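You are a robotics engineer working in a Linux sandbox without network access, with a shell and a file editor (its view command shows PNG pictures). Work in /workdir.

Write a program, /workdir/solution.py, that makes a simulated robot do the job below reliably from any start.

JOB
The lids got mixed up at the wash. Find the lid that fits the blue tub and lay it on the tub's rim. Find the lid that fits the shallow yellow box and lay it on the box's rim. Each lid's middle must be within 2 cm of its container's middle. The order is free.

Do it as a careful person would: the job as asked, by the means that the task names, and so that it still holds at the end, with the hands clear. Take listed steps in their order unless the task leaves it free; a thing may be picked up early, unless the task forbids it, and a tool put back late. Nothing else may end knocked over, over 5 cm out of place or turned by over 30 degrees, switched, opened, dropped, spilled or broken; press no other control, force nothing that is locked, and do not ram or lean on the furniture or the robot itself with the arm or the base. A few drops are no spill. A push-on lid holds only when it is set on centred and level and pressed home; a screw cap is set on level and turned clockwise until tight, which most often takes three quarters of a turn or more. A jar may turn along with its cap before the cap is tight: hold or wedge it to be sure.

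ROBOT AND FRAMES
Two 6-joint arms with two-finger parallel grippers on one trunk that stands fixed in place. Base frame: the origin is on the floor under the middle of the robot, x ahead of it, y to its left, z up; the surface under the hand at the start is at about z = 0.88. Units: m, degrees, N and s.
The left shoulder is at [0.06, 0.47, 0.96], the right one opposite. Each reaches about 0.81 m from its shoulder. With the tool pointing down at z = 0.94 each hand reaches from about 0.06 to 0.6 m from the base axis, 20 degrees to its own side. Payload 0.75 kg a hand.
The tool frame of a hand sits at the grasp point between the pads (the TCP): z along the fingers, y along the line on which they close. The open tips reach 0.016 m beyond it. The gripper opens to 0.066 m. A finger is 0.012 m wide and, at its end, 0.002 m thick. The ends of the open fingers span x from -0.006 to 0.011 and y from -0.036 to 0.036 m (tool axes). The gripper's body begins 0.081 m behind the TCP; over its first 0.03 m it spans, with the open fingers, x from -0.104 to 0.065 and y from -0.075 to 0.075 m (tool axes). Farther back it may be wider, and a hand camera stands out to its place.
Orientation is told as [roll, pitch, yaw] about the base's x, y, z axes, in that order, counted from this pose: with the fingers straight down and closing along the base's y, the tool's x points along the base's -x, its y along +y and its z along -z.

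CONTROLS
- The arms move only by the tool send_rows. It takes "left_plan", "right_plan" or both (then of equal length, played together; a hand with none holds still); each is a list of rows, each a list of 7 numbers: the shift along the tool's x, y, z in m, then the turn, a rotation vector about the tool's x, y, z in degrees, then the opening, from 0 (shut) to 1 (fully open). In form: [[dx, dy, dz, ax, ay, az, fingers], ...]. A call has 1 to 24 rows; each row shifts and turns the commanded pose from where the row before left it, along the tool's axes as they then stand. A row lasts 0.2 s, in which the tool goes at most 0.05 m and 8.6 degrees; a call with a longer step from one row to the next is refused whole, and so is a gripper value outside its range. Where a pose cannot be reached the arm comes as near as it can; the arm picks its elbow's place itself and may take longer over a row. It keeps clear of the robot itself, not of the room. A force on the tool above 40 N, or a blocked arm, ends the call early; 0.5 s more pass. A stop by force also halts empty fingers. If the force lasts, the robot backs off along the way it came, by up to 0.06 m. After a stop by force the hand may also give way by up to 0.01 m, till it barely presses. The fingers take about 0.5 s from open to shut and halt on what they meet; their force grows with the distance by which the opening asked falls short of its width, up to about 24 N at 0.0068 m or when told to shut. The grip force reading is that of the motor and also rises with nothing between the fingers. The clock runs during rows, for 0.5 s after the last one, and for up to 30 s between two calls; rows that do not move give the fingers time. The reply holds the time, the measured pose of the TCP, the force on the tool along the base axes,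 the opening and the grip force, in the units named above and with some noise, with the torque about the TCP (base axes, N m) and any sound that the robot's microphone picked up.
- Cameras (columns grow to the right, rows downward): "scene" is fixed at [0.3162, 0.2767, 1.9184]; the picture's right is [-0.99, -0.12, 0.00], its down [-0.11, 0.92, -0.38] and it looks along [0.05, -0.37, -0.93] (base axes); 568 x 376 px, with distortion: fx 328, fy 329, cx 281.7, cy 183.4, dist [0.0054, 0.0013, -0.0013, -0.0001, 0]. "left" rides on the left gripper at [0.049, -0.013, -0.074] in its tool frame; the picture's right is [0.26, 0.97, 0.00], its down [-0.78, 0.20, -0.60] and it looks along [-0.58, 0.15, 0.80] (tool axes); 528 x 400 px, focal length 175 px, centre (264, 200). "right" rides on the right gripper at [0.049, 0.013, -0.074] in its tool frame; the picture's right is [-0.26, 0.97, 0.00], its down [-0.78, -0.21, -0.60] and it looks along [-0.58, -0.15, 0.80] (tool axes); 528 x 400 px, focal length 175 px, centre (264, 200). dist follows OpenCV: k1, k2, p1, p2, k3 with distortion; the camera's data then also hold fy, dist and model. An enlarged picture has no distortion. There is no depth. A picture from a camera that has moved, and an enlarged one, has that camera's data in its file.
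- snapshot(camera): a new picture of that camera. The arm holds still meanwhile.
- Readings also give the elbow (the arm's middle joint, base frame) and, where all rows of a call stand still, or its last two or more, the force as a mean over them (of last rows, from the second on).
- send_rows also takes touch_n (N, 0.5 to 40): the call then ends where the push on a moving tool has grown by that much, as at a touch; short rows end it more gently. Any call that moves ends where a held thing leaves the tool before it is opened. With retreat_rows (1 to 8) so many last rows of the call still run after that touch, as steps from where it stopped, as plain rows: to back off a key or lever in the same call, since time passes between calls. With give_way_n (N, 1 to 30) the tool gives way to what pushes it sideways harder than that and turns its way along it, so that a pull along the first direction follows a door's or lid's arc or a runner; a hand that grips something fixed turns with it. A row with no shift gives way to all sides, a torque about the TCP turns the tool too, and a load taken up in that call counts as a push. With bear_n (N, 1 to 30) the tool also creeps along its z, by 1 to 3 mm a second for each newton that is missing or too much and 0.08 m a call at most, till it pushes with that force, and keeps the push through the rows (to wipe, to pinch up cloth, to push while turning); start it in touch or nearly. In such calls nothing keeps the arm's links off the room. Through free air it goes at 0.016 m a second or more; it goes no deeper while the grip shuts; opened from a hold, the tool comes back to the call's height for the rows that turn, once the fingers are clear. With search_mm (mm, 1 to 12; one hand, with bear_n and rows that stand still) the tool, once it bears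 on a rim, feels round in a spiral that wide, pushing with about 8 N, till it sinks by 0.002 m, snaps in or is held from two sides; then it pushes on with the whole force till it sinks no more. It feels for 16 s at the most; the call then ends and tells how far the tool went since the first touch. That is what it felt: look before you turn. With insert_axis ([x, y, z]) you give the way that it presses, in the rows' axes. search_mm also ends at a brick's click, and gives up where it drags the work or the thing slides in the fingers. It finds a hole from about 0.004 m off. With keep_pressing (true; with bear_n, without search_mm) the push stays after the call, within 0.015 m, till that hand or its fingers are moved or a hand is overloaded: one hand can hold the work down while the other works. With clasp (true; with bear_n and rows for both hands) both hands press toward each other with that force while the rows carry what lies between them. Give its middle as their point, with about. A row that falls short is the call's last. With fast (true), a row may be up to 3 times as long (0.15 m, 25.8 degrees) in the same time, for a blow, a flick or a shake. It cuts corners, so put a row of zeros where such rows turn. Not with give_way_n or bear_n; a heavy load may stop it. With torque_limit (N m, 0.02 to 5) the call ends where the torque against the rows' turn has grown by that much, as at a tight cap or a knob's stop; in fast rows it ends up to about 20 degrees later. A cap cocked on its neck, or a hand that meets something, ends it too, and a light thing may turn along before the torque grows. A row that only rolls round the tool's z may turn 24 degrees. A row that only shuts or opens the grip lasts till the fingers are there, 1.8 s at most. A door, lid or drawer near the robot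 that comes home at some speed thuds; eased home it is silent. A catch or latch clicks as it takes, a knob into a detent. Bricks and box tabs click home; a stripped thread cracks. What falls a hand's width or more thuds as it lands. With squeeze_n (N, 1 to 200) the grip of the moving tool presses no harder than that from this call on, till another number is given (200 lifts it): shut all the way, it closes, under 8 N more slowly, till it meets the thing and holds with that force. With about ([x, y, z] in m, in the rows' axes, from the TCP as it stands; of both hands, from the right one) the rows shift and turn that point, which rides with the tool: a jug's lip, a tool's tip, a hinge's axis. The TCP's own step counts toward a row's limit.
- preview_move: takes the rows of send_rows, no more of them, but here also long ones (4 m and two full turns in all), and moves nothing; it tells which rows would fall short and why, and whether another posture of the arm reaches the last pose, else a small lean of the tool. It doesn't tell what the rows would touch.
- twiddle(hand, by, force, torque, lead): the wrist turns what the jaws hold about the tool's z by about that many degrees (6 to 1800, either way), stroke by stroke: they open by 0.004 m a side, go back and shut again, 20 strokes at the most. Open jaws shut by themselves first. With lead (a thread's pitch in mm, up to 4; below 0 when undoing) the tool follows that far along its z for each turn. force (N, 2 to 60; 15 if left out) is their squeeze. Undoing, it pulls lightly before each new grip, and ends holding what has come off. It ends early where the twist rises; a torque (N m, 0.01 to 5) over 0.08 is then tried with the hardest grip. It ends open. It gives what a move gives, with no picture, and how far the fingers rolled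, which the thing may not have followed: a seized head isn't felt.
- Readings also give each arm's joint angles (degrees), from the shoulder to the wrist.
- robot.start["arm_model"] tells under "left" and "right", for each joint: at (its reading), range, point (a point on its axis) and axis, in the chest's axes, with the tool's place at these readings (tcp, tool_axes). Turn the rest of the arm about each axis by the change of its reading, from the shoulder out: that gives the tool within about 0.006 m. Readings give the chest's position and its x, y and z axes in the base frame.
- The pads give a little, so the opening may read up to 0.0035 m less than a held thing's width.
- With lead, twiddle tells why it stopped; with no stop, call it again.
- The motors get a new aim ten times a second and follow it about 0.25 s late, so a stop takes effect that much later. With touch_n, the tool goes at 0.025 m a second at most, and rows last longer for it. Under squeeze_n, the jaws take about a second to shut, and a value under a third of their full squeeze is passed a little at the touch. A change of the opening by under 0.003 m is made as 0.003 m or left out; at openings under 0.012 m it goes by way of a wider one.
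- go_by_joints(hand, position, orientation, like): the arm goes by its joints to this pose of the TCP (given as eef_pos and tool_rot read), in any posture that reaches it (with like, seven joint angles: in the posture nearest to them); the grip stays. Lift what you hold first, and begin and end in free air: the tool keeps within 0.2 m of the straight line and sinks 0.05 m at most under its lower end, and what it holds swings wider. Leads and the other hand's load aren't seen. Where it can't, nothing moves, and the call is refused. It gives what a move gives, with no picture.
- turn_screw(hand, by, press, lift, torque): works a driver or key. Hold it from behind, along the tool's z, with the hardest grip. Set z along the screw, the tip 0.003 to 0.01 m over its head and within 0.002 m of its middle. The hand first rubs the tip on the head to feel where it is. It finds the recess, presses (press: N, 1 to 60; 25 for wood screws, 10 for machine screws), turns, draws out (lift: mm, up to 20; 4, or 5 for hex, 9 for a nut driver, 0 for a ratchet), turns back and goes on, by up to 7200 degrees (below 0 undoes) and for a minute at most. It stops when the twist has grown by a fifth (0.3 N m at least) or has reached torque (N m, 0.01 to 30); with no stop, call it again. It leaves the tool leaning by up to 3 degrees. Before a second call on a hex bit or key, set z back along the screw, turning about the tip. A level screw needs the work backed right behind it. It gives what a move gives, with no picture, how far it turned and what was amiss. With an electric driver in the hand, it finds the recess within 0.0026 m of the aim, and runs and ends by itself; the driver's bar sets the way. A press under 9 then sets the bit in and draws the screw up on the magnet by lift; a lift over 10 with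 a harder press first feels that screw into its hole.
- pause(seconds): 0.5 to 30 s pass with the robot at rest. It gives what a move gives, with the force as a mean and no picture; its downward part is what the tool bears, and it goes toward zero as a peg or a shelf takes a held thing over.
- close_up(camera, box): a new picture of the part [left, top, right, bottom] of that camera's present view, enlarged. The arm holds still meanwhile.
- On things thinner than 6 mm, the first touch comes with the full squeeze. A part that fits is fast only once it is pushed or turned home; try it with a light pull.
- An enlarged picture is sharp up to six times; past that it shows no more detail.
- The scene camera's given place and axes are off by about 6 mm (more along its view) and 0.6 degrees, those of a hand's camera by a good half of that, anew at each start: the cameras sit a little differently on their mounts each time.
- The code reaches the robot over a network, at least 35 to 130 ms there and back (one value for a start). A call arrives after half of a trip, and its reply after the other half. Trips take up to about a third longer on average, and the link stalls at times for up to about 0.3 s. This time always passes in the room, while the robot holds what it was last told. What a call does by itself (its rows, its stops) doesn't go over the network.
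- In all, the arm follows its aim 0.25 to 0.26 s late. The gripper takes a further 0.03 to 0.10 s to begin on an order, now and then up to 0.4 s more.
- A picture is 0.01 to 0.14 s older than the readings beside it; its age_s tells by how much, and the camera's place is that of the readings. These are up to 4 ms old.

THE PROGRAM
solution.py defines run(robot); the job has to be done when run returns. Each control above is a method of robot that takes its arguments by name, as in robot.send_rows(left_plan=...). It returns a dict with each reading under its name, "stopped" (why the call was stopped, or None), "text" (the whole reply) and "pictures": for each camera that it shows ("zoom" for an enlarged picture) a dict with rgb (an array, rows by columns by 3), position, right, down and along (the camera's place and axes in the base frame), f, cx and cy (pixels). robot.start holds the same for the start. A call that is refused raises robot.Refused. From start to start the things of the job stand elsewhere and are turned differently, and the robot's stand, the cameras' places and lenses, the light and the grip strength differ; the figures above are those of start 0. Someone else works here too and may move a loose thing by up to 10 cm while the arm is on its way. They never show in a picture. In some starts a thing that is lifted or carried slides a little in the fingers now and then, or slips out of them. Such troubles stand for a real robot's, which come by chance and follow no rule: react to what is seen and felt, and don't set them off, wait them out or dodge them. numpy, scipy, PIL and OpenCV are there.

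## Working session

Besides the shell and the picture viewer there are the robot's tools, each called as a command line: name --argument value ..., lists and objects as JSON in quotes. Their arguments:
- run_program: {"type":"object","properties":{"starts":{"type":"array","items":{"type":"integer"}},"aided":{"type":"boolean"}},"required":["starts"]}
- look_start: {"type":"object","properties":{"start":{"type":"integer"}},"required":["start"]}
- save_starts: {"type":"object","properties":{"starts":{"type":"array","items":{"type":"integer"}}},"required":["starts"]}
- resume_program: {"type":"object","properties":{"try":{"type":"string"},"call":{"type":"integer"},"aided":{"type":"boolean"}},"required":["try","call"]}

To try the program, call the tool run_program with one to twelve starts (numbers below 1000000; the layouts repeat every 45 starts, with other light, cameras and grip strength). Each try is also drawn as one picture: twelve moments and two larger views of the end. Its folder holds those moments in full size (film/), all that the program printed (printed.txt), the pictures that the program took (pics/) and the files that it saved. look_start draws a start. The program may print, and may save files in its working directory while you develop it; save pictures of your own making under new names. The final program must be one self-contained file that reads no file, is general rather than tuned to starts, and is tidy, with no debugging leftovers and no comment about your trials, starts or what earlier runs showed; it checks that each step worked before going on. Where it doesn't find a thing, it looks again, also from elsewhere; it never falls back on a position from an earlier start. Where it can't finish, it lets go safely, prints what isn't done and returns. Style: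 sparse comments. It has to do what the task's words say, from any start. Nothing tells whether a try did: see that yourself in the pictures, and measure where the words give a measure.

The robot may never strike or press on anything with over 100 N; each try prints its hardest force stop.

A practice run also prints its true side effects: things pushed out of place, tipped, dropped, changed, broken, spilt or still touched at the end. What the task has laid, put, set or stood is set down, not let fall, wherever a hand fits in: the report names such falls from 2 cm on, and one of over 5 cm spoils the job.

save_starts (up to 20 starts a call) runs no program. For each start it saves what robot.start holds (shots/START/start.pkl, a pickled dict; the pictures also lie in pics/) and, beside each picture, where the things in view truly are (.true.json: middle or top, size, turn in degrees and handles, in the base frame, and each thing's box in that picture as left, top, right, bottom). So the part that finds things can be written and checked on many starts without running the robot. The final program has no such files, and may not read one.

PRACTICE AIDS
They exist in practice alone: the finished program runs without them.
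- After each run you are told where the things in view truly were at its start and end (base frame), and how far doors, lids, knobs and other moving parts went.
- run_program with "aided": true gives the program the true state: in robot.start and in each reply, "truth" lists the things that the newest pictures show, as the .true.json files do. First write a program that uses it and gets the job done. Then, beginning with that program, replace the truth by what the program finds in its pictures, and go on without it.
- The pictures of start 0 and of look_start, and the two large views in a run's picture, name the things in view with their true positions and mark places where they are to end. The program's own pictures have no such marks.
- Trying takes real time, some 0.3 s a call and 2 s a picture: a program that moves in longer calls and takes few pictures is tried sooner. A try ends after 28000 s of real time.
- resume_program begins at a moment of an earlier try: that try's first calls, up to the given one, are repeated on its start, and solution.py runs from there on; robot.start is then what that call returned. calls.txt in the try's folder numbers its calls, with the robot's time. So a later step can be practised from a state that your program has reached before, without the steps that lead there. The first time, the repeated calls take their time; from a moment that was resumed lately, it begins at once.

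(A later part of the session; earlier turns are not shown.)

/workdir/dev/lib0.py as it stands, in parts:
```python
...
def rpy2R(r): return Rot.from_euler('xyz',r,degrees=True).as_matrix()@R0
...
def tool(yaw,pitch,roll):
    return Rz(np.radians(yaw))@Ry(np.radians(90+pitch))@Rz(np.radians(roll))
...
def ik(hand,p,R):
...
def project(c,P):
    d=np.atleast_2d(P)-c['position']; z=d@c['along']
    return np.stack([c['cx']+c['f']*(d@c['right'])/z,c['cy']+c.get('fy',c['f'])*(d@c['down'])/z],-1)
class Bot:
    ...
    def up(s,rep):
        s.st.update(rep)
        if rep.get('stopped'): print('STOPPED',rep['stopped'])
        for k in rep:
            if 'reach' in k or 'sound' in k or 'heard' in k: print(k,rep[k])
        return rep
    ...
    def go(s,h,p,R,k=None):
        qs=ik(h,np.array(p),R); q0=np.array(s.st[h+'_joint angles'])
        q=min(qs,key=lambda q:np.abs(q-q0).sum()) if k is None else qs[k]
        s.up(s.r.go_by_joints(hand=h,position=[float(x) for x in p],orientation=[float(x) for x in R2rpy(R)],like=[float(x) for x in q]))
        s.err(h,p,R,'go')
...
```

View /workdir/tmp/a.png

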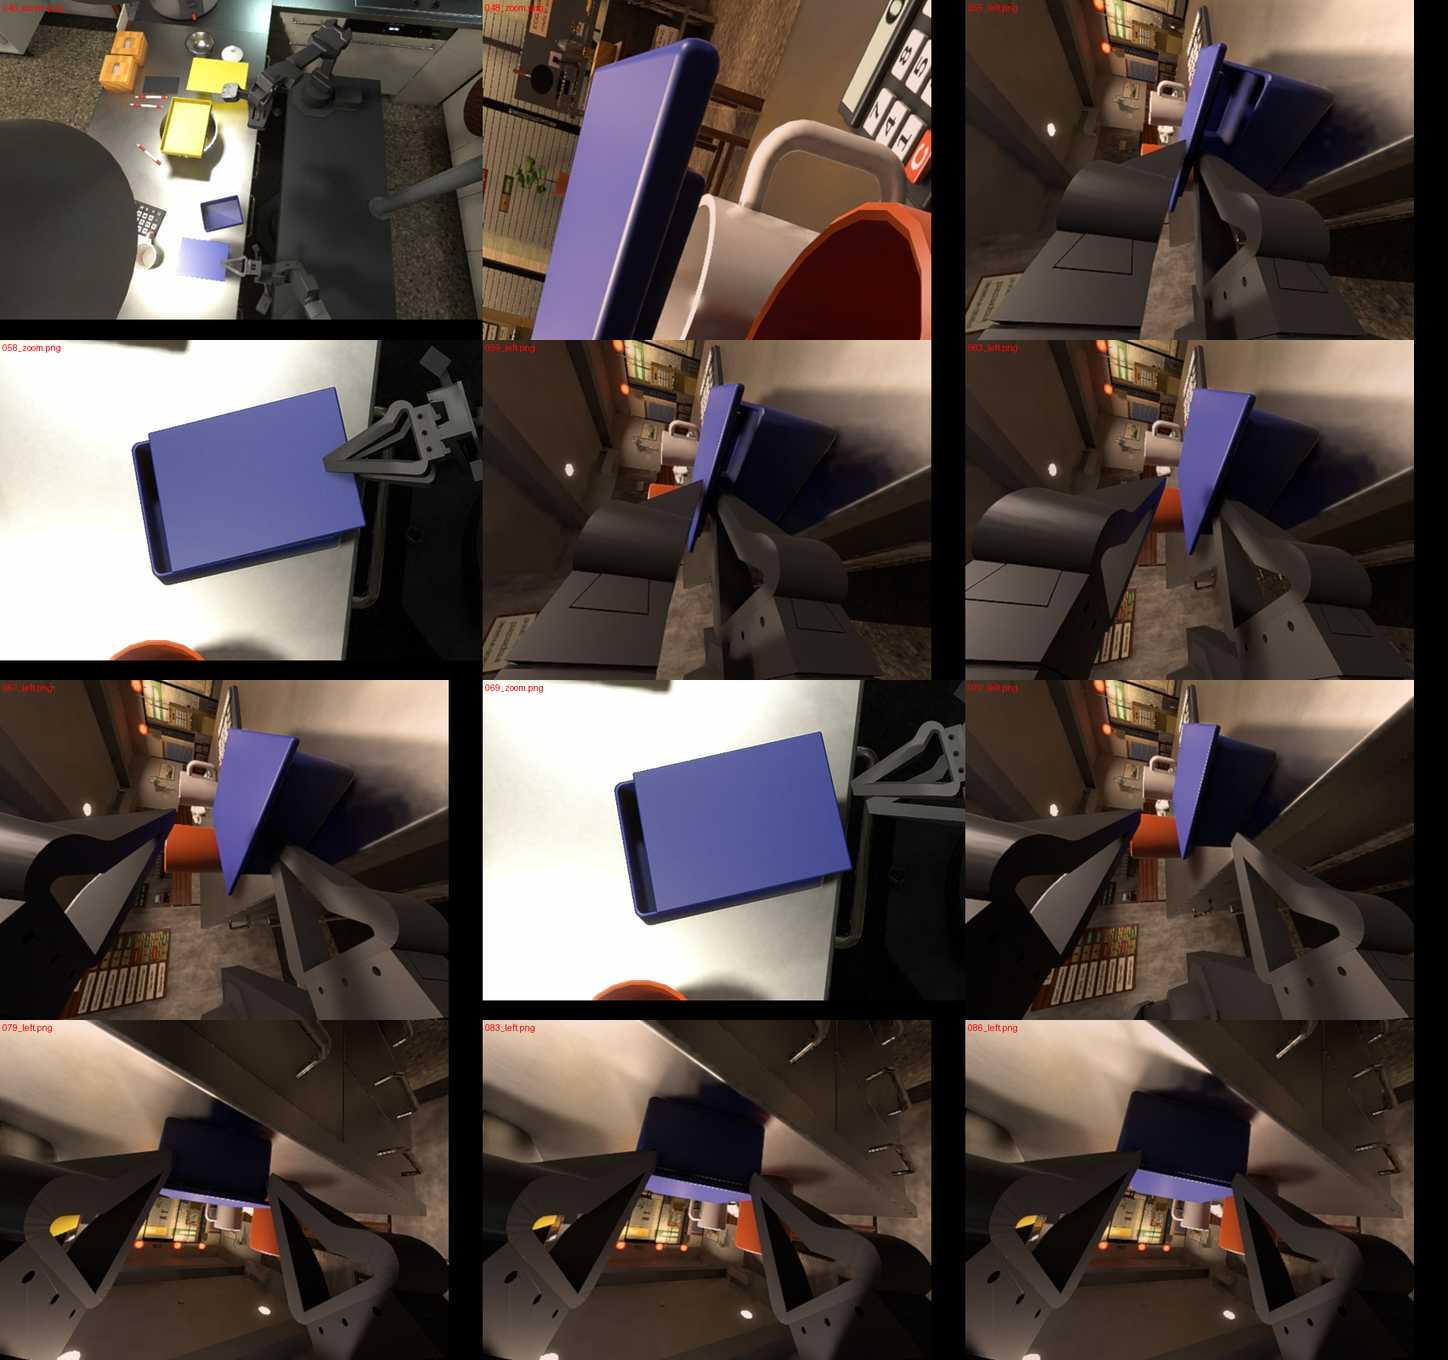

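```bash
cd /workdir; cat > dev/e3.py <<'EOF'
def run(robot):
    b=Bot(robot)
    rng=np.random.default_rng(0)
    for h,P,R in (('left',np.array([0.36,0.15,1.15]),tool(-10,5,-90)),('right',np.array([0.45,-0.25,1.17]),tool(10,0,90))):
        b.go(h,P,R,k=1)
        cp,cR=P.copy(),R
        last=np.array(b.st[h+'_joint angles'])
        for i in range(12):
            p=P+rng.normal(size=3)*(0.015 if i%3 else 0.03); Rn=Rot.from_rotvec(rng.normal(size=3)*0.04).as_matrix()@R
            n=4; rv=Rot.from_matrix(cR.T@Rn).as_rotvec(); rows=[]; Rc=cR
            for _ in range(n):
                rows.append([float(x) for x in [*(Rc.T@(p-cp)/n),*np.degrees(rv/n),1]]); Rc=Rc@Rot.from_rotvec(rv/n).as_matrix()
            b.up(robot.send_rows(**{h+'_plan':rows})); cp,cR=p,Rn
            q=np.array(b.st[h+'_joint angles']); qc=min(ik(h,cp,cR),key=lambda x:abs(x-q).sum())
            k=[0,1,3,4,5,6]
            print(h[0],'moved',(q-last)[k].round(1),'lag',(qc-q)[k].round(2)); last=q
        b.go(h,[0.3,0.5 if h=='left' else -0.5,1.2],tool(0,45,0))
EOF
cat dev/lib0.py dev/e3.py > solution.py
python3 - <<'EOF'
import pickle,numpy as np,cv2
exec(open('/workdir/dev/lib0.py').read())
L=pickle.load(open('/workdir/runs/004_start0/log.pkl','rb'))
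out=[]
for i,ax in ((0,1),(3,0),(9,0)):
    e=L[i];p=np.array(e['st']['left_eef_pos']);R=rpy2R(e['st']['left_tool_rot'])
    zz,uu=np.meshgrid(np.arange(-0.2,0.04,0.0005),np.arange(-0.12,0.09,0.0005))
    P=p+zz[...,None]*R[:,2]+uu[...,None]*R[:,ax]
    uv=project(e['pic'],P.reshape(-1,3)).reshape(*zz.shape,2).astype(np.float32)
    im=cv2.remap(e['pic']['rgb'],uv[...,0],uv[...,1],cv2.INTER_LINEAR); im=(255*(im/255.)**0.6).astype(np.uint8)
    for x in range(0,480,40): im[:,x]=(255,0,0) if x==400 else (0,160,0)
    for y in range(0,420,40): im[y,:]=(255,0,0) if y==240 else (0,160,0)
    out.append(im)
cv2.imwrite('/workdir/tmp/a.png',np.hstack(out)[...,::-1])
EOF
```

```text
(no output)
```

run_program --starts '[1,4]'

```text
start 1: the program ran to its end; ended at 47 s after 28 calls; force stops 0; side effects: none; picture: runs/006_start1/film.png
truly, at the start (base frame, m): blue tub lid middle [0.42, 0.22, 1.009], turned -180.0 degrees; blue tub middle [0.37, -0.01, 0.908], turned 87.0 degrees; yellow food box lid middle [0.48, -0.45, 1.009], turned 90.0 degrees; yellow food box middle [0.56, -0.22, 1.006], turned 180.0 degrees; sugar pot middle [0.42, 0.22, 0.942], turned 90.0 degrees; mixing bowl middle [0.56, -0.22, 0.935], turned 90.0 degrees; measuring cup middle [0.48, -0.45, 0.943], turned 90.0 degrees; calculator equals key middle [0.62, 0.087, 0.899], slid to -0.0 (shut 0.0, open 0.002); calculator divide key middle [0.625, 0.11, 0.899], slid to -0.0 (shut 0.0, open 0.002); mug middle [0.617, 0.216, 0.936], turned -85.0 degrees; calculator zero key middle [0.63, 0.134, 0.899], slid to -0.0 (shut 0.0, open 0.002); calculator plus key middle [0.643, 0.082, 0.899], slid to -0.0 (shut 0.0, open 0.002); calculator clear key middle [0.635, 0.157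, 0.899], slid to -0.0 (shut 0.0, open 0.002); calculator three key middle [0.648, 0.106, 0.899], slid to -0.0 (shut 0.0, open 0.002); calculator two key middle [0.653, 0.129, 0.899], slid to -0.0 (shut 0.0, open 0.002)
truly, at the end (base frame, m): blue tub lid middle [0.42, 0.22, 1.009], turned -180.0 degrees; blue tub middle [0.37, -0.01, 0.908], turned 87.0 degrees; yellow food box lid middle [0.48, -0.45, 1.009], turned 90.0 degrees; yellow food box middle [0.56, -0.22, 1.006], turned 180.0 degrees; measuring cup middle [0.48, -0.45, 0.943], turned 90.0 degrees; sugar pot lid middle [0.398, -0.65, 0.915], turned 90.0 degrees; sugar pot middle [0.42, 0.22, 0.942], turned 90.0 degrees; steel basin middle [0.6, -0.67, 0.91], turned 90.0 degrees
truly, parts that move: calculator equals key slides from 0 (shut) to 2 (open) mm: -0 at the start, -0 to -0 on the way, -0 at the end; calculator divide key slides from 0 (shut) to 2 (open) mm: -0 at the start, -0 to -0 on the way, -0 at the end; calculator zero key slides from 0 (shut) to 2 (open) mm: -0 at the start, -0 to -0 on the way, -0 at the end; calculator plus key slides from 0 (shut) to 2 (open) mm: -0 at the start, -0 to -0 on the way, -0 at the end; calculator clear key slides from 0 (shut) to 2 (open) mm: -0 at the start, -0 to -0 on the way, -0 at the end; calculator three key slides from 0 (shut) to 2 (open) mm: -0 at the start, -0 to -0 on the way, -0 at the end; calculator two key slides from 0 (shut) to 2 (open) mm: -0 at the start, -0 to -0 on the way, -0 at the end; calculator one key slides from 0 (shut) to 2 (open) mm: -0 at the start, -0 to -0 on the way, -0 at the end
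] q [69.8, -5.6, 0.0, 116.3, 85.1, -59.7, 19.2] F [7.8, -12.8, -1.3] w 0.0659
l moved [ 0.1 -0.1 -2.5  0.7 -0.6 -3.4] lag [ 0.04 -1.28 -0.87 -0.37 -0.6  -0.1 ]
l moved [-4.1 -0.1  5.9 -6.3  3.2 11.3] lag [-0.22 -1.63  0.26 -0.98 -0.    0.49]
l moved [10.6 -0.4  1.8  3.9 -9.  -0.7] lag [ 0.02 -1.32 -0.03 -0.44 -0.22 -0.29]
l moved [-10.1  -2.9   0.3  -1.3   7.9  -7.8] lag [-0.39 -1.84 -0.23 -0.68  0.44 -0.02]
l moved [ 1.3  3.3 -3.3 -0.8 -0.5  6.4] lag [ 0.13  0.23 -0.82 -0.7  -0.48  0.59]
l moved [ 5.3  0.  -1.3  5.6 -4.4 -7.2] lag [ 0.25 -1.47 -0.93  0.04 -0.57 -0.54]
l moved [ 1.8 -0.1 -3.8  0.1 -5.  -5.2] lag [ 0.15 -0.76 -0.84 -0.44 -0.58 -0.35]
l moved [-7.6  0.1 -0.2  3.5  7.7  2.2] lag [-0.2  -0.65 -0.83 -0.05  0.19  0.06]
l moved [-2.7 -0.9  3.7 -7.3  4.3  7.1] lag [-0.1  -1.75 -0.13 -0.27  0.14 -0.08]
l moved [11.4 -4.5  3.9  1.4 -8.6 -4.9] lag [ 0.5  -1.61  0.21 -0.19 -0.69 -0.24]
l moved [-3.8  4.2 -9.7  4.4  4.2 -3.4] lag [-0.03  0.31 -1.01 -0.12 -0.29 -0.07]
l moved [-7.  -0.2  5.4 -5.1  4.   9.6] lag [-0.17 -1.78  0.17 -0.68  0.15  0.25]
go left t 24.2 err mm [ 3.8 -0.1 -8.4] deg [-0.5  1.3 -0.1] q [-16.6, -43.9, 0.0, 110.6, 12.4, 71.4, -16.0] F [4.3, -1.0, -5.8] w 0.0659
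go right t 27.7 err mm [  3.8   6.3 -12.9] deg [-1.2  1.3  0.6] q [43.8, -12.7, 0.0, 122.9, 64.3, -37.4, 31.3] F [11.0, 10.5, 2.0] w 0.0659
r moved [ -8.3  -1.   -8.3   5.   12.5 -12.1] lag [-0.16 -1.55 -0.99 -0.08  0.01 -0.15]
r moved [ 13.7   4.1   3.3   0.6 -19.6   6.4] lag [ 0.12  0.37 -0.2  -0.21 -0.8   0.01]
r moved [-3.2 -5.7  7.1 -9.1  6.7 11. ] lag [-0.21 -1.85  0.32 -0.57  0.25  0.31]
r moved [ 4.1  6.1 -4.2  5.8 -3.7 -7. ] lag [ 0.25 -0.03 -0.97  0.28 -0.51 -0.57]
r moved [-9.2 -4.2  5.3 -7.2  7.7  4.3] lag [-0.3  -1.57  0.22 -0.96 -0.08  0.61]
r moved [-0.1 -2.9 -1.2  3.   0.3 -5.2] lag [-0.2  -1.62 -0.64 -0.81 -0.12  0.52]
r moved [ 16.   -2.2   6.3   8.6 -16.3  -0.5] lag [ 0.4  -1.5   0.41 -0.36 -0.73  0.72]
r moved [-17.8   1.8 -10.7  -2.1  21.5  -1.4] lag [-0.28  0.02 -0.78 -0.77  0.1   0.46]
r moved [  5.8   6.1  -0.9  -1.1 -11.6  -1.4] lag [ 0.22  0.02 -0.77 -0.24 -0.49 -0.05]
r moved [ 6.3 -5.3 10.6 -3.7 -6.1  6. ] lag [ 0.56 -1.46  0.3  -0.64 -1.13  0.45]
r moved [ -6.7   3.3 -10.    4.8  11.9  -1.7] lag [-0.06  0.07 -0.88  0.12 -0.03 -0.22]
r moved [ 6.9 -3.   3.4  4.1 -8.3 -4.7] lag [ 0.46 -1.58  0.4  -0.61 -0.96  0.27]
go right t 47.1 err mm [ 3.6 -1.2 -9.7] deg [0.4 1.6 0.1] q [-16.9, -43.8, 0.0, 110.7, 12.5, 71.5, -16.3] F [2.9, -2.1, -9.4] w 0.0659

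start 4: the program ran to its end; ended at 49 s after 28 calls; force stops 0; side effects: none; picture: runs/006_start4/film.png
truly, at the start (base frame, m): blue tub lid middle [0.42, 0.17, 1.009], turned -180.0 degrees; blue tub middle [0.351, -0.001, 0.908], turned 110.0 degrees; yellow food box lid middle [0.48, -0.5, 1.009], turned 90.0 degrees; yellow food box middle [0.56, -0.27, 1.006], turned 180.0 degrees; mixing bowl middle [0.56, -0.27, 0.935], turned 90.0 degrees; sugar pot middle [0.42, 0.17, 0.942], turned 90.0 degrees; measuring cup middle [0.48, -0.5, 0.943], turned 90.0 degrees; mug middle [0.617, 0.166, 0.936], turned -85.0 degrees; top counter drawer middle [0.543, 0.399, 0.744], slid to 0.0 (shut 0.0, open 0.46)
truly, at the end (base frame, m): blue tub lid middle [0.42, 0.17, 1.009], turned -180.0 degrees; blue tub middle [0.351, -0.001, 0.908], turned 110.0 degrees; yellow food box lid middle [0.48, -0.5, 1.009], turned 90.0 degrees; yellow food box middle [0.56, -0.27, 1.006], turned 180.0 degrees; measuring cup middle [0.48, -0.5, 0.943], turned 90.0 degrees; sugar pot lid middle [0.42, -0.741, 0.915], turned 90.0 degrees; mixing bowl middle [0.56, -0.27, 0.935], turned 90.0 degrees; sugar pot middle [0.42, 0.17, 0.942], turned 90.0 degrees
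truly, parts that move: top counter drawer slides from 0 (shut) to 460 (open) mm: 0 at the start, 0 to 0 on the way, 0 at the end; calculator zero key slides from 0 (shut) to 2 (open) mm: -0 at the start, -0 to -0 on the way, -0 at the end; calculator divide key slides from 0 (shut) to 2 (open) mm: -0 at the start, -0 to -0 on the way, -0 at the end; calculator equals key slides from 0 (shut) to 2 (open) mm: -0 at the start, -0 to -0 on the way, -0 at the end; calculator two key slides from 0 (shut) to 2 (open) mm: -0 at the start, -0 to -0 on the way, -0 at the end; calculator three key slides from 0 (shut) to 2 (open) mm: -0 at the start, -0 to -0 on the way, -0 at the end; calculator one key slides from 0 (shut) to 2 (open) mm: -0 at the start, -0 to -0 on the way, -0 at the end; calculator plus key slides from 0 (shut) to 2 (open) mm: -0 at the start, -0 to -0 on the way, -0 at the end
.7  0.7 -0.1] q [69.8, -5.6, 0.0, 116.4, 84.7, -59.7, 19.1] F [6.9, -12.3, 0.4] w 0.066
l moved [ 0.  -0.2 -2.9  1.3 -0.8 -3.5] lag [ 0.14 -1.18 -0.57 -0.57 -0.4   0.1 ]
l moved [-4.   0.   6.3 -6.9  3.3 11.7] lag [-0.22 -1.63  0.16 -0.58  0.1   0.29]
l moved [10.2 -0.2  1.8  3.9 -8.4 -0.9] lag [ 0.42 -1.52 -0.13 -0.04 -0.72 -0.29]
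l moved [-9.9 -3.4  0.3 -0.9  7.9 -8.1] lag [-0.19 -1.54 -0.33 -0.68 -0.06  0.28]
l moved [ 1.4  3.7 -3.2 -1.3 -1.   7.4] lag [ 0.23  0.13 -1.02 -0.2  -0.48 -0.11]
l moved [ 5.2  0.1 -1.7  6.4 -4.2 -8.4] lag [ 0.45 -1.67 -0.73 -0.26 -0.77 -0.04]
l moved [ 2.   0.  -3.6  0.1 -5.5 -4.8] lag [ 0.15 -1.06 -0.84 -0.74 -0.28 -0.25]
l moved [-7.5 -0.2 -0.3  3.3  7.8  2.4] lag [-0.3  -0.65 -0.73 -0.15  0.39 -0.04]
l moved [-2.7 -0.9  3.4 -6.6  4.6  6.2] lag [-0.2  -1.75  0.27 -1.07  0.04  0.72]
l moved [11.3 -4.8  4.5  0.8 -8.6 -4.6] lag [ 0.5  -1.31  0.01 -0.39 -0.79  0.26]
l moved [ -3.9   4.8 -10.2   4.3   3.8  -3.2] lag [ 0.07  0.01 -0.71 -0.22  0.01  0.23]
l moved [-7.1 -0.4  5.6 -5.3  4.5  9.9] lag [ 0.03 -1.88  0.27 -0.58 -0.05  0.25]
go left t 25.0 err mm [ 3.5 -0.2 -8.5] deg [-0.6  1.2 -0.1] q [-16.6, -44.0, 0.0, 110.7, 12.5, 71.3, -16.0] F [4.0, -1.3, -7.1] w 0.066
go right t 28.6 err mm [  3.9   6.9 -13.5] deg [-0.8  1.5  0.7] q [43.8, -12.6, 0.0, 122.8, 64.4, -37.3, 31.6] F [11.3, 10.6, 0.6] w 0.066
r moved [ -8.2  -0.9  -8.2   4.1  12.1 -11.6] lag [-0.26 -1.75 -0.99  0.72  0.31 -0.95]
r moved [ 13.5   4.4   2.9   1.5 -19.6   5.2] lag [ 0.22 -0.13  0.2  -0.31 -0.5   0.41]
r moved [-3.  -6.3  7.5 -9.1  7.2 11.2] lag [-0.31 -1.75  0.32 -0.67  0.05  0.51]
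r moved [ 3.9  5.8 -3.9  5.7 -3.7 -6.8] lag [ 0.35  0.37 -1.27  0.28 -0.71 -0.57]
r moved [-9.2 -3.7  5.3 -8.   7.6  5.1] lag [-0.2  -1.67 -0.08 -0.16 -0.18 -0.19]
r moved [-0.2 -2.9 -1.4  3.   0.5 -5.3] lag [-0.   -1.72 -0.74 -0.01 -0.42 -0.18]
r moved [ 16.1  -2.3   6.3   9.4 -16.5  -1. ] lag [ 0.5  -1.5   0.31 -0.36 -0.83  0.52]
r moved [-17.4   1.7 -10.5  -2.4  21.1  -1.4] lag [-0.58  0.12 -1.08 -0.47  0.4   0.26]
r moved [  5.6   6.1  -1.2  -0.4 -11.1  -1.9] lag [ 0.12  0.12 -0.77 -0.64 -0.69  0.25]
r moved [ 6.6 -4.9 10.7 -4.4 -7.   6.7] lag [ 0.16 -1.76  0.2  -0.34 -0.43  0.05]
r moved [-7.   2.9 -9.8  4.7 12.6 -1.9] lag [-0.16  0.17 -1.18  0.52 -0.03 -0.42]
r moved [ 6.7 -2.8  3.3  4.  -8.4 -4.4] lag [ 0.56 -1.68  0.2  -0.11 -0.86 -0.23]
go right t 48.9 err mm [ 3.9 -0.9 -9.1] deg [0.4 1.3 0.2] q [-17.0, -43.9, 0.0, 110.8, 12.7, 71.3, -16.5] F [4.6, 1.5, -6.1] w 0.066
```

View /workdir/tmp/a.png

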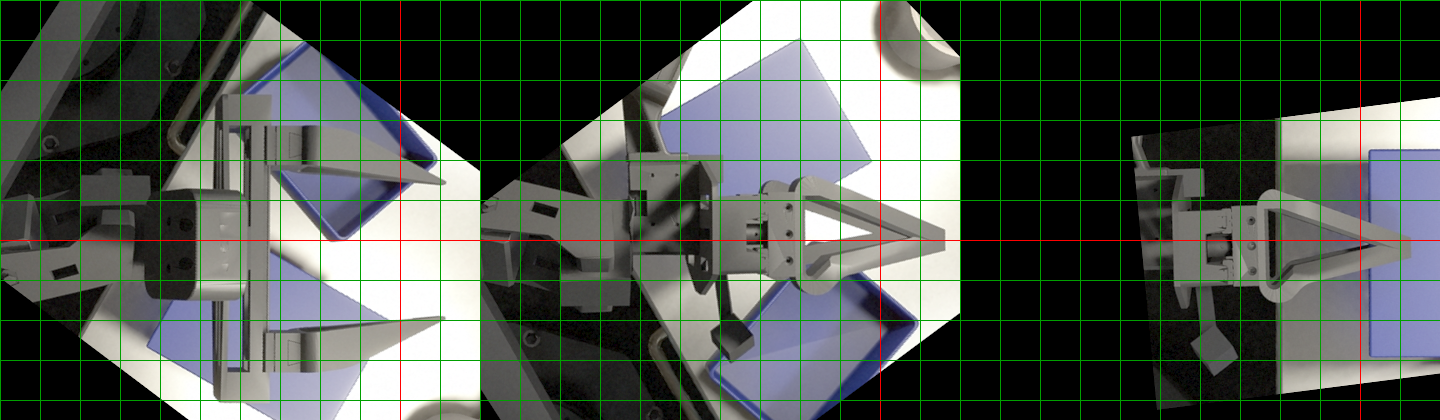

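```bash
cd /workdir; df -h . | tail -1; cat > dev/a_base.py <<'EOF'
"""Lay the fitting lids on the blue tub and on the yellow box.

A lid is wider than the jaws open, so it is pinched by its faces at an edge, laid on the rim
a little short so that the lower finger stays outside the wall, and then pushed to the middle.
"""
import itertools
import warnings
from dataclasses import dataclass, replace

import cv2
import numpy as np
from scipy import ndimage
from scipy.spatial.transform import Rotation

TABLE = 0.88
UP = np.array([0.0, 0.0, 1.0])
TIP = 0.016
LID_THICKNESS = 0.008
FLANGE = 0.004
OVERHANG = 0.002
STAND_RADIUS = 0.05
TRAVEL_HEIGHT = 1.2


class Trouble(Exception):
    """A step did not work out."""


def rot_y(degrees):
    c, s = np.cos(np.radians(degrees)), np.sin(np.radians(degrees))
    return np.array([[c, 0, s], [0, 1, 0], [-s, 0, c]])


def rot_z(degrees):
    c, s = np.cos(np.radians(degrees)), np.sin(np.radians(degrees))
    return np.array([[c, -s, 0], [s, c, 0], [0, 0, 1]])


def turn(vector):
    return Rotation.from_rotvec(vector).as_matrix()


def turn_vector(R):
    return Rotation.from_matrix(R).as_rotvec()


def heading(vector):
    return np.degrees(np.arctan2(vector[1], vector[0]))


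def tool_axes(yaw, pitch, roll):
    """Fingers toward yaw and pitched below the level; at roll 0 the jaws close level."""
    return rot_z(yaw) @ rot_y(90 + pitch) @ rot_z(roll)


@dataclass(frozen=True)
class Pose:
    p: np.ndarray
    R: np.ndarray

    def __matmul__(self, other):
        return Pose(self.p + self.R @ other.p, self.R @ other.R)

    def __add__(self, shift):
        return Pose(self.p + shift, self.R)

    def inverse(self):
        return Pose(-self.R.T @ self.p, self.R.T)

    def apply(self, points):
        return np.asarray(points) @ self.R.T + self.p

    def at_height(self, z):
        return self + UP * (z - self.p[2])

    def gap(self, other):
        """Distance in m and angle in degrees to another pose."""
        angle = np.degrees(np.linalg.norm(turn_vector(self.R.T @ other.R)))
        return np.linalg.norm(other.p - self.p), angle

    def line_to(self, other, step, angle_step):
        distance, angle = self.gap(other)
        count = int(max(1, np.ceil(distance / step), np.ceil(angle / angle_step)))
        vector = turn_vector(self.R.T @ other.R)
        return [Pose(self.p + (other.p - self.p) * k, self.R @ turn(vector * k))
                for k in np.arange(1, count + 1) / count]

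    @property
    def yaw(self):
        return heading(self.R[:, 0])

    @property
    def tilt(self):
        return np.degrees(np.arccos(np.clip(self.R[2, 2], -1, 1)))

    def levelled(self):
        return Pose(self.p, rot_z(self.yaw))


@dataclass
class Thing:
    """A box-shaped thing. Its pose is the middle of its top, with x along its length."""
    name: str
    colour: str
    length: float
    width: float
    height: float
    hollow: bool
    pose: Pose = None

    def half(self, side):
        """Distance from the middle to a side; sides count quarter turns from +x."""
        return (self.length, self.width)[side % 2] / 2


def lid_for(container):
    return Thing('lid of the ' + container.name, container.colour, container.length + 2 * OVERHANG,
                 container.width + 2 * OVERHANG, FLANGE, False)


EOF
cat > dev/b_arm.py <<'EOF'
class Arm:
    """Kinematics and straight moves of one arm, with the joints' friction lag fed forward."""
    JOINTS = [0, 1, 3, 4, 5, 6]
    LAG = np.array([0.25, 0.85, 0.55, 0.3, 0.35, 0.3])
    FINGERS_DOWN = np.diag([-1.0, 1.0, -1.0])

    def __init__(self, robot, side, readings):
        self.robot, self.side, self.readings = robot, side, readings
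        model = robot.start['arm_model'][side]
        points = np.array(model['point']) + robot.start['chest position']
        tcp = np.array(model['tcp']) + robot.start['chest position']
        self.sign = -1 if side == 'left' else 1
        self.limits = np.array(model['range'])[self.JOINTS]
        self.shoulder = points[1]
        upper = points[3] - points[1]
        self.upper = np.linalg.norm(upper)
        self.fore = np.linalg.norm(points[5] - points[3])
        self.hand = np.linalg.norm(tcp - points[5])
        outward = rot_z(self.sign * model['at'][0])[:, 0]
        self.crook = np.degrees(np.arctan2(upper @ outward, upper[2])) - model['at'][1]
        self.opening = 1.0
        self.sag = np.array([0.0, -0.7, -0.35, 0.0, 0.0, 0.0])
        self.command = self.forward(self.joints + self.sag)

    @property
    def pose(self):
        R = Rotation.from_euler('xyz', self.readings[self.side + '_tool_rot'], degrees=True).as_matrix()
        return Pose(np.array(self.readings[self.side + '_eef_pos']), R @ self.FINGERS_DOWN)

    @property
    def joints(self):
        return np.array(self.readings[self.side + '_joint angles'])[self.JOINTS]

    @property
    def width(self):
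        return self.readings[self.side + '_gripper_width']

    def elbow(self, q):
        return self.shoulder + rot_z(self.sign * q[0]) @ rot_y(q[1] + self.crook)[:, 2] * self.upper

    def forward(self, q):
        fore = rot_z(self.sign * q[0]) @ rot_y(q[1] + q[2])
        R = fore @ rot_z(self.sign * q[3]) @ rot_y(q[4]) @ rot_z(self.sign * q[5])
        return Pose(self.elbow(q) + fore[:, 2] * self.fore + R[:, 2] * self.hand, R)

    def solve(self, pose, bend):
        """Joint angles for a pose with the wrist bent to the given side, ranges aside."""
        wrist = pose.p - self.hand * pose.R[:, 2] - self.shoulder
        cosine = (wrist @ wrist - self.upper ** 2 - self.fore ** 2) / (2 * self.upper * self.fore)
        fold = np.arccos(np.clip(cosine, -1, 1))
        lean = np.arctan2(np.hypot(*wrist[:2]), wrist[2]) - np.arctan2(
            self.fore * np.sin(fold), self.upper + self.fore * np.cos(fold))
        swing, lift, fold = heading(wrist), np.degrees(lean) - self.crook, np.degrees(fold) + self.crook
        M = (rot_z(swing) @ rot_y(lift + fold)).T @ pose.R
        return np.array([self.sign * swing, lift, fold, self.sign * heading(bend * M[:2, 2]),
                         bend * np.degrees(np.arccos(np.clip(M[2, 2], -1, 1))),
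                         self.sign * heading(bend * M[2, :2] * [-1, 1])])

    def slack(self, q):
        """Degrees left to the nearest joint stop, stretched or folded elbow, or straight wrist."""
        stops = np.minimum(q - self.limits[:, 0], self.limits[:, 1] - q).min()
        return min(stops, q[2] - self.crook - 18, 162 - q[2], abs(q[4]) - 8, 115 - abs(q[0]))

    def path_slack(self, poses, bend):
        """The least slack on straight moves through the poses."""
        line = poses[:1] + [pose for a, b in zip(poses, poses[1:]) for pose in a.line_to(b, 0.05, 15)]
        q = np.array([self.solve(pose, bend) for pose in line])
        if len(q) > 1 and np.abs(np.diff(q, axis=0)).max() > 60:
            return -90.0
        return min(self.slack(row) for row in q)

    @property
    def bend(self):
        return 1 if self.joints[4] >= 0 else -1

    def note(self, reply):
        self.readings.update(reply)
        if reply['stopped'] or any('out of reach' in key for key in reply):
            self.command = self.forward(self.joints + self.sag)
            raise Trouble(f"the {self.side} arm stopped: {reply['stopped'] or 'out of reach'}")

    def swing_to(self, pose, bend):
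        """Change posture through free air."""
        q = self.solve(pose, bend)
        with warnings.catch_warnings():
            warnings.simplefilter('ignore')
            angles = Rotation.from_matrix(pose.R @ self.FINGERS_DOWN).as_euler('xyz', degrees=True)
        reply = self.robot.go_by_joints(hand=self.side, position=pose.p.tolist(), orientation=angles.tolist(),
                                        like=np.insert(q, 2, 0).tolist())
        self.command = pose
        self.note(reply)

    def send(self, rows):
        for first in range(0, len(rows), 24):
            self.note(self.robot.send_rows(**{self.side + '_plan': rows[first:first + 24]}))

    def move(self, goal, step=0.03):
        bend = self.bend
        q = self.solve(self.pose, bend)
        lag = self.solve(self.command, bend) - q - self.sag
        rows, travel = [], np.zeros(6)
        for pose in self.pose.line_to(goal, step, 200 * step):
            change = (self.solve(pose, bend) - q + 180) % 360 - 180
            q = q + change
            lag = np.clip(lag + change * 2.5, np.minimum(lag, -self.LAG), np.maximum(lag, self.LAG))
            travel = np.where(travel * change > 0, travel + change, change)
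            for aim in self.command.line_to(self.forward(q + self.sag + lag), 0.048, 8.4):
                row = self.command.inverse() @ aim
                rows.append([*row.p.tolist(), *np.degrees(turn_vector(row.R)).tolist(), self.opening])
                self.command = aim
        self.send(rows)
        if self.bend == bend:
            seen = self.solve(self.command, bend) - self.solve(self.pose, bend) - self.LAG * np.sign(travel)
            self.sag += np.where(np.abs(travel) > 1, 0.6, 0) * np.clip(seen - self.sag, -2, 2)

    def reach(self, goal, step=0.03, within=0.0015):
        """Move, and correct by the readings until the tool is there."""
        for _ in range(5):
            self.move(goal, step)
            distance, angle = self.pose.gap(goal)
            if distance < within and angle < 0.8:
                return
        if distance > 0.012:
            raise Trouble(f'the {self.side} hand does not get to its goal')

    def set_jaws(self, opening, rows=1):
        stages = np.linspace(self.opening, opening, rows + 1)[1:]
        self.opening = float(opening)
        self.send([[0, 0, 0, 0, 0, 0, float(stage)] for stage in stages])


EOF
cat > dev/c_plan.py <<'EOF'
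# The hand as balls (x, y, z, radius) in the tool frame: rail, camera, bracket, motor, wrist, finger roots.
HAND = np.array(
    [(x, y, -0.087, 0.012) for x in (-0.012, 0.012) for y in (-0.064, -0.04, 0.04, 0.064)]
    + [(0.052, 0, -0.077, 0.025), (-0.045, 0, -0.1, 0.025), (-0.087, 0, -0.118, 0.028)]
    + [(0, 0, -0.11, 0.036), (0, 0, -0.15, 0.038), (0, 0, -0.2, 0.045)]
    + [(x, y, -0.05, 0.014) for x in (-0.016, 0.016) for y in (-0.04, 0.04)])
BACK_OFF = 0.04
SURVEY_RISE = 0.06
CARRY_RISE = 0.1


def obstacles(things):
    """Upright prisms (pose of the top, half sizes, rounding, depth); a raised thing has a stand under it."""
    prisms = []
    for thing in things:
        top = thing.pose.levelled()
        depth = thing.height if thing.hollow else LID_THICKNESS
        prisms.append((top, np.array([thing.half(0), thing.half(1)]), 0, depth))
        if top.p[2] - depth > TABLE + 0.03:
            radius = thing.half(0) - 0.005 if thing.hollow else STAND_RADIUS
            prisms.append((top + -UP * depth, np.zeros(2), radius, 1))
    return prisms


def clearance(tool, prisms):
    points, radii = tool.apply(HAND[:, :3]), HAND[:, 3]
    least = (points[:, 2] - radii).min() - TABLE
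    for top, half, rounding, depth in prisms:
        local = (points - top.p) @ top.R
        beside = np.linalg.norm(np.maximum(np.abs(local[:, :2]) - half, 0), axis=1) - rounding
        above = np.maximum(local[:, 2], -depth - local[:, 2])
        least = min(least, (np.hypot(np.maximum(beside, 0), np.maximum(above, 0)) - radii).min())
    return least


def backed_off(tool, distance=BACK_OFF):
    return tool + -distance * rot_z(heading(tool.R[:, 2]))[:, 0]


def crowding(gap):
    return 6 * max(0, 1 - gap / 0.035) ** 2


def straining(slack):
    return 4 * max(0, 1 - slack / 20) ** 2


def lay_pose(container, lid, grip, side, end):
    """The lid's pose at release: far edge on the rim, and short enough for the lower finger to pass the wall.

    grip is the tool in the lid's frame, side the gripped side, and end (0 or 1) the way round.
    """
    facing = rot_z(90 * side)
    tips = grip.apply([[-0.006, 0, TIP], [0.009, 0, TIP]]) @ facing[:, 0]
    short = container.half(side) - tips.min() + 0.005
    flat = Pose(container.pose.p + UP * FLANGE, rot_z(container.pose.yaw + 180 * end))
    flat = flat + flat.R @ facing[:, 0] * short
    hinge = Pose(-facing[:, 0] * lid.half(side) - UP * FLANGE, facing)
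    for tilt in range(3, 19):
        pose = flat @ hinge @ Pose(np.zeros(3), rot_y(-tilt)) @ hinge.inverse()
        if clearance(pose @ grip, []) > 0.016:
            break
    return pose


@dataclass
class Grasp:
    arm: Arm
    bend: int
    grip: Pose
    side: int
    end: int
    cost: float


def edge_grips(lid):
    """Pinches at the lid's edges whose lower finger misses the stand: (side, tool in the lid's frame, cost)."""
    for side, slant, roll in itertools.product(range(4), (0, -15, 15, -30, 30), (-90, 90)):
        reach = lid.half(side + 1) - 0.022
        for along in np.linspace(-reach, reach, 2 * int(reach / 0.015) + 1):
            free = STAND_RADIUS + 0.003
            depth = min(0.02, lid.half(side) - np.sqrt(max(0, free ** 2 - max(0, abs(along) - 0.008) ** 2)))
            if depth > 0.016:
                R = tool_axes(90 * side + 180 + slant, 0, roll)
                tip = rot_z(90 * side) @ [lid.half(side) - depth, along, -LID_THICKNESS / 2]
                cost = (slant / 25) ** 2 + (along / reach) ** 2
                yield side, Pose(tip - R[:, 2] * TIP, R), cost


def carry_height(things):
    return max(thing.pose.p[2] for thing in things) + CARRY_RISE


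def plan_grasp(arms, lid, container, others):
    """The arm, pinch and way round with the most room at both ends of the carry."""
    prisms = obstacles(others + [container, lid])
    height = carry_height(others + [container, lid])
    options = []
    for side, grip, cost in edge_grips(lid):
        take = lid.pose.levelled() @ grip
        ways = [(arm, bend) for arm in arms for bend in (1, -1) if arm.slack(arm.solve(take, bend)) > 2]
        if not ways:
            continue
        gap = min(clearance(take, prisms), clearance(backed_off(take), prisms))
        if gap < 0.006:
            continue
        # Close to the robot the counter is least likely to be cluttered.
        cost += crowding(gap) + 10 * max(0, np.hypot(*backed_off(take, 0.09).p[:2]) - 0.45)
        for end in (0, 1):
            give = lay_pose(container, lid, grip, side, end) @ grip
            for arm, bend in ways:
                slack = min(arm.slack(arm.solve(pose, bend)) for pose in (take, give))
                if slack > 2:
                    gap = min(clearance(give, prisms), clearance(backed_off(give), prisms))
                    if gap > 0.006:
                        total = cost + crowding(gap) + 0.7 * (arm.sign * grip.R[2, 1] < 0)
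                        options.append((total + straining(slack), Grasp(arm, bend, grip, side, end, total), take, give))
    best = None
    for bound, grasp, take, give in sorted(options, key=lambda option: option[0]):
        if best and bound >= best.cost:
            break
        ready = backed_off(take)
        path = [ready.at_height(TRAVEL_HEIGHT), ready, take, take.at_height(height), give.at_height(height), give,
                backed_off(give), backed_off(give).at_height(TRAVEL_HEIGHT)]
        slack = grasp.arm.path_slack(path, grasp.bend)
        grasp.cost += straining(slack)
        if slack > 2 and (best is None or grasp.cost < best.cost):
            best = grasp
    return best


def push_pose(container, side, out, pitch, roll):
    """Open fingers whose leading edges stand at the rim's height, out from the container's middle."""
    frame = container.pose.levelled()
    R = tool_axes(frame.yaw + 90 * side + 180, pitch, roll)
    edge = R @ [-0.009 if roll == 0 else 0.011, 0, TIP - 0.013]
    return Pose(frame.apply(rot_z(90 * side) @ [out, 0, 0.002]) - edge, R)


def plan_push(arms, container, side, out, others):
    """The arm, wrist bend, pitch and roll for pushing inward from a side."""
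    prisms = obstacles(others + [container])
    options = []
    for arm, bend, pitch, roll in itertools.product(arms, (1, -1), (45, 60, 72, 85), (0, 180)):
        start = push_pose(container, side, out, pitch, roll)
        finish = push_pose(container, side, container.half(side), pitch, roll)
        slack = arm.path_slack([start + UP * 0.12, start, finish], bend)
        gap = min(clearance(start, prisms), clearance(finish, prisms))
        if slack > 2 and gap > 0.006:
            cost = straining(slack) + crowding(gap) + ((pitch - 65) / 25) ** 2 + 0.5 * arms.index(arm)
            options.append((cost, arm, bend, pitch, roll))
    return min(options, key=lambda option: option[0])[1:] if options else None


EOF
cat > dev/plantest.py <<'EOF'
import pickle,json,time,sys
for f in ('a_base','b_arm','c_plan'): exec(open(f'/workdir/dev/{f}.py').read())
np.set_printoptions(precision=3,suppress=True)
class Rb: pass
def load(i):
    T={}
    for c in ['scene','left','right']:
        for t in json.load(open(f'/workdir/shots/{i}/pics/000_{c}.true.json'))['things']: T[t['name']]=t
    r=Rb(); r.start=pickle.load(open(f'/workdir/shots/{i}/start.pkl','rb'))
    tub=Thing('blue tub','blue',.14,.1,.056,True); box=Thing('yellow food box','yellow',.22,.15,.031,True)
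    th=[tub,lid_for(tub),box,lid_for(box)]
    for t,n in zip(th,['blue tub','blue tub lid','yellow food box','yellow food box lid']):
        x=T[n]; t.pose=Pose(np.array([*x['centre'][:2],x['foot_top_z'][1]]),rot_z(x['yaw']+(90 if 'yellow' in n else 0)))
    return r,th
if __name__=='__main__':
  for i in range(20):
    r,th=load(i); rd=dict(r.start); arms=[Arm(r,s,rd) for s in('left','right')]
    for k in (0,2):
        c,l=th[k],th[k+1]; o=[t for t in th if t is not c and t is not l]
        t0=time.time(); g=plan_grasp(arms,l,c,o); dt=time.time()-t0
        if g is None: print(i,c.name,'NONE'); continue
        take=l.pose@g.grip; lp=lay_pose(c,l,g.grip,g.side,g.end); give=lp@g.grip; pr=obstacles(th)
        side=(g.side+2*g.end)%4
        ps=[plan_push([g.arm]+[a for a in arms if a is not g.arm],c,(side+j)%4,c.half(side+j)+0.04,o+[l]) for j in range(4)]
        print(i,c.colour[0],'%.1fs'%dt,g.arm.side[0],g.bend,'cost %.1f'%g.cost,'cam up' if g.arm.sign*g.grip.R[2,1]>0 else 'cam dn',(take.p-l.pose.p)[:2],'yaw %d -> %d'%(heading(take.R[:,2]),heading(give.R[:,2])),'tilt %d'%round(lp.tilt),'gap %.3f %.3f'%(clearance(take,pr),clearance(give,pr)),[p and (p[0].side[0],)+p[2:] for p in ps])
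EOF
python3 dev/plantest.py
```

```text
/dev/vda        252G  1.5G   80G   2% /
0 b 0.1s l 1 cost 2.9 cam dn [-0.069 -0.015] yaw 0 -> 20 tilt 9 gap 0.045 0.016 [('l', 60, 0), None, None, None]
0 yellow food box NONE
1 blue tub NONE
1 y 0.3s r -1 cost 10.7 cam dn [ 0.082 -0.071] yaw 59 -> -30 tilt 3 gap 0.025 0.022 [('r', 60, 0), None, None, None]
2 blue tub NONE
2 yellow food box NONE
3 b 0.1s l 1 cost 4.1 cam dn [-0.066 -0.023] yaw 30 -> -43 tilt 10 gap 0.034 0.017 [('l', 85, 180), ('r', 60, 0), None, None]
3 y 0.4s r -1 cost 10.7 cam dn [ 0.082 -0.071] yaw 59 -> -30 tilt 3 gap 0.025 0.022 [('r', 60, 0), None, None, None]
4 b 0.2s l 1 cost 3.8 cam dn [-0.067 -0.008] yaw 30 -> -39 tilt 10 gap 0.033 0.017 [None, ('r', 60, 0), ('r', 72, 0), None]
4 yellow food box NONE
5 blue tub NONE
5 yellow food box NONE
6 b 0.2s l -1 cost 3.6 cam up [-0.068  0.019] yaw -15 -> 12 tilt 10 gap 0.040 0.019 [('r', 60, 0), None, None, None]
6 y 0.4s r -1 cost 7.9 cam up [-0.068 -0.071] yaw 59 -> -30 tilt 3 gap 0.027 0.047 [('r', 60, 0), None, None, None]
7 b 0.1s l 1 cost 3.3 cam dn [-0.067 -0.034] yaw 15 -> -35 tilt 10 gap 0.041 0.019 [('l', 85, 0), ('r', 60, 0), None, None]
7 yellow food box NONE
8 blue tub NONE
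8 y 0.4s r -1 cost 10.7 cam dn [ 0.082 -0.071] yaw 59 -> -30 tilt 3 gap 0.025 0.022 [('r', 60, 0), None, None, None]
9 b 0.1s l -1 cost 2.2 cam up [-0.069 -0.015] yaw 0 -> -7 tilt 9 gap 0.045 0.016 [('l', 60, 0), ('r', 72, 180), None, ('l', 85, 180)]
9 yellow food box NONE
10 blue tub NONE
10 y 0.3s r -1 cost 6.7 cam up [ 0.026 -0.072] yaw 75 -> -15 tilt 3 gap 0.031 0.025 [('r', 60, 0), None, None, None]
11 blue tub NONE
11 yellow food box NONE
12 b 0.2s l -1 cost 4.6 cam up [-0.067 -0.026] yaw -15 -> 13 tilt 10 gap 0.040 0.019 [('l', 60, 180), None, None, None]
12 yellow food box NONE
13 b 0.1s l -1 cost 1.9 cam up [-0.068 -0.004] yaw 15 -> -41 tilt 10 gap 0.037 0.019 [None, ('r', 60, 0), None, None]
13 y 0.3s r -1 cost 11.9 cam dn [ 0.052 -0.071] yaw 59 -> -30 tilt 3 gap 0.025 0.016 [('r', 60, 0), None, None, None]
14 blue tub NONE
14 y 0.3s r -1 cost 10.7 cam dn [ 0.082 -0.071] yaw 59 -> -30 tilt 3 gap 0.025 0.022 [('r', 60, 0), None, None, None]
15 b 0.2s l -1 cost 4.6 cam up [-0.067 -0.026] yaw -15 -> 3 tilt 10 gap 0.040 0.019 [('r', 60, 0), None, None, ('l', 85, 0)]
15 yellow food box NONE
16 b 0.1s l -1 cost 2.2 cam up [-0.069 -0.015] yaw 0 -> -5 tilt 9 gap 0.045 0.016 [('l', 60, 0), ('r', 60, 0), None, ('l', 85, 0)]
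16 y 0.4s r -1 cost 8.5 cam up [-0.038 -0.071] yaw 59 -> -30 tilt 3 gap 0.011 0.037 [('r', 60, 0), None, None, None]
17 b 0.1s l 1 cost 2.4 cam dn [-0.069  0.   ] yaw 0 -> 15 tilt 9 gap 0.045 0.016 [('l', 60, 0), None, None, None]
17 y 0.3s r -1 cost 10.7 cam dn [ 0.082 -0.071] yaw 59 -> -30 tilt 3 gap 0.025 0.022 [('r', 60, 0), None, None, None]
18 b 0.2s l -1 cost 3.8 cam dn [-0.069  0.   ] yaw 0 -> -63 tilt 9 gap 0.045 0.016 [None, ('r', 60, 0), None, None]
18 y 0.3s r -1 cost 11.9 cam dn [ 0.052 -0.071] yaw 59 -> -30 tilt 3 gap 0.025 0.016 [('r', 60, 0), None, None, None]
19 b 0.1s r -1 cost 4.5 cam up [-0.054 -0.048] yaw 75 -> 2 tilt 12 gap 0.041 0.019 [('r', 60, 0), None, None, None]
19 yellow food box NONE
```

```bash
cd /workdir; cat > tmp/t.py <<'EOF'
__name__='x'
exec(open('/workdir/dev/plantest.py').read())
for i,k in ((0,2),(1,0)):
    r,th=load(i); rd=dict(r.start); arms=[Arm(r,s,rd) for s in('left','right')]
    c,l=th[k],th[k+1]; pr=obstacles(th); arm=arms[k//2]
    print(arm.upper,arm.fore,arm.hand,arm.crook,arm.forward(arm.joints).p,arm.pose.p)
    n=0
    for side,grip,cost in edge_grips(l):
        take=l.pose@grip; y=heading(take.R[:,2])
        if not -95<y<-55 or clearance(take,pr)<0.006: continue
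        for end in (0,1):
            give=lay_pose(c,l,grip,side,end)@grip
            if abs(heading(give.R[:,2]))>40: continue
            for bend in (1,-1):
                n+=1
                if n<14: print((take.p-l.pose.p)[:2],round(y),'gap %.3f %.3f %.3f'%(clearance(take,pr),clearance(backed_off(take),pr),clearance(give,pr)),arm.solve(take,bend).round(),arm.solve(give,bend).round())
EOF
python3 tmp/t.py
```

```text
0.30588277166260935 0.30000648326327883 0.19971064067795685 11.221195574873576 [ 0.308 -0.174  1.139] [ 0.308 -0.174  1.139]
[-0.09   0.073] -90 gap 0.017 0.002 0.004 [  46.   35.   87.  -61.  127. -138.] [  46.    5.  131. -123.   58. -126.]
[-0.09   0.073] -90 gap 0.017 0.002 0.004 [  46.   35.   87.  119. -127.   42.] [ 46.   5. 131.  57. -58.  54.]
[-0.064  0.072] -75 gap 0.009 0.004 -0.006 [  48.   32.   94.  -69.  116. -140.] [  41.    3.  134. -144.   49. -113.]
[-0.064  0.072] -75 gap 0.009 0.004 -0.006 [  48.   32.   94.  111. -116.   40.] [ 41.   3. 134.  36. -49.  67.]
[-0.079  0.072] -75 gap 0.020 0.017 -0.006 [  49.   30.   97.  -68.  117. -138.] [  39.    1.  136. -148.   49. -111.]
[-0.079  0.072] -75 gap 0.020 0.017 -0.006 [  49.   30.   97.  112. -117.   42.] [ 39.   1. 136.  32. -49.  69.]
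[-0.094  0.072] -75 gap 0.033 0.030 -0.006 [  51.   29.   99.  -66.  117. -136.] [  36.   -0.  138. -151.   48. -108.]
[-0.094  0.072] -75 gap 0.033 0.030 -0.006 [  51.   29.   99.  114. -117.   44.] [ 36.  -0. 138.  29. -48.  72.]
[-0.083  0.071] -60 gap 0.018 0.038 -0.010 [ 53.  23. 109. -74. 107.  45.] [ 27.  -1. 138. 176.  45.  94.]
[-0.083  0.071] -60 gap 0.018 0.038 -0.010 [  53.   23.  109.  106. -107. -135.] [ 27.  -1. 138.  -4. -45. -86.]
[-0.098  0.071] -60 gap 0.032 0.052 -0.014 [ 55.  22. 112. -72. 108.  46.] [ 24.  -2. 140. 172.  46.  97.]
[-0.098  0.071] -60 gap 0.032 0.052 -0.014 [  55.   22.  112.  108. -108. -134.] [ 24.  -2. 140.  -8. -46. -83.]
[-0.053  0.071] -60 gap 0.017 0.023 -0.008 [  50.   26.  105.  -77.  105. -138.] [  33.    2.  135. -176.   44.  -91.]
0.3058306884535952 0.3000344813517273 0.199714646433355 11.2281376104563 [0.284 0.06  1.138] [0.284 0.06  1.138]
[0.05  0.048] -90 gap 0.040 0.053 0.017 [  0.  26. 105.  90.  90. -41.] [  83.   29.  103.  -88.   76. -139.]
[0.05  0.048] -90 gap 0.040 0.053 0.017 [  0.  26. 105. -90. -90. 139.] [ 83.  29. 103.  92. -76.  41.]
[-0.05   0.048] -90 gap 0.040 0.053 0.017 [  0.  12. 129.  90.  90. -51.] [  85.   44.   73.  -84.   78. -154.]
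[-0.05   0.048] -90 gap 0.040 0.053 0.017 [  0.  12. 129. -90. -90. 129.] [ 85.  44.  73.  96. -78.  26.]
[0.05  0.048] -90 gap 0.040 0.053 0.017 [  0.  26. 105.  90.  90. 139.] [ 83.  29. 103. -88.  76.  41.]
[0.05  0.048] -90 gap 0.040 0.053 0.017 [  0.  26. 105. -90. -90. -41.] [  83.   29.  103.   92.  -76. -139.]
[-0.05   0.048] -90 gap 0.040 0.053 0.017 [  0.  12. 129.  90.  90. 129.] [ 85.  44.  73. -84.  78.  26.]
[-0.05   0.048] -90 gap 0.040 0.053 0.017 [  0.  12. 129. -90. -90. -51.] [  85.   44.   73.   96.  -78. -154.]
[0.046 0.048] -75 gap 0.030 0.053 0.019 [  2.  18. 119. 102.  79. -48.] [  84.   37.   88.  -77.   89. -149.]
[0.046 0.048] -75 gap 0.030 0.053 0.019 [  2.  18. 119. -78. -79. 132.] [ 84.  37.  88. 103. -89.  31.]
[-0.054  0.048] -75 gap 0.041 0.053 0.019 [  2.   4. 141. 104.  80. -56.] [  85.   57.   48.  -77.   94. -167.]
[-0.054  0.048] -75 gap 0.041 0.053 0.019 [  2.   4. 141. -76. -80. 124.] [ 85.  57.  48. 103. -94.  13.]
[0.046 0.048] -75 gap 0.030 0.053 0.019 [  2.  18. 119. 102.  79. 132.] [ 84.  37.  88. -77.  88.  31.]
```

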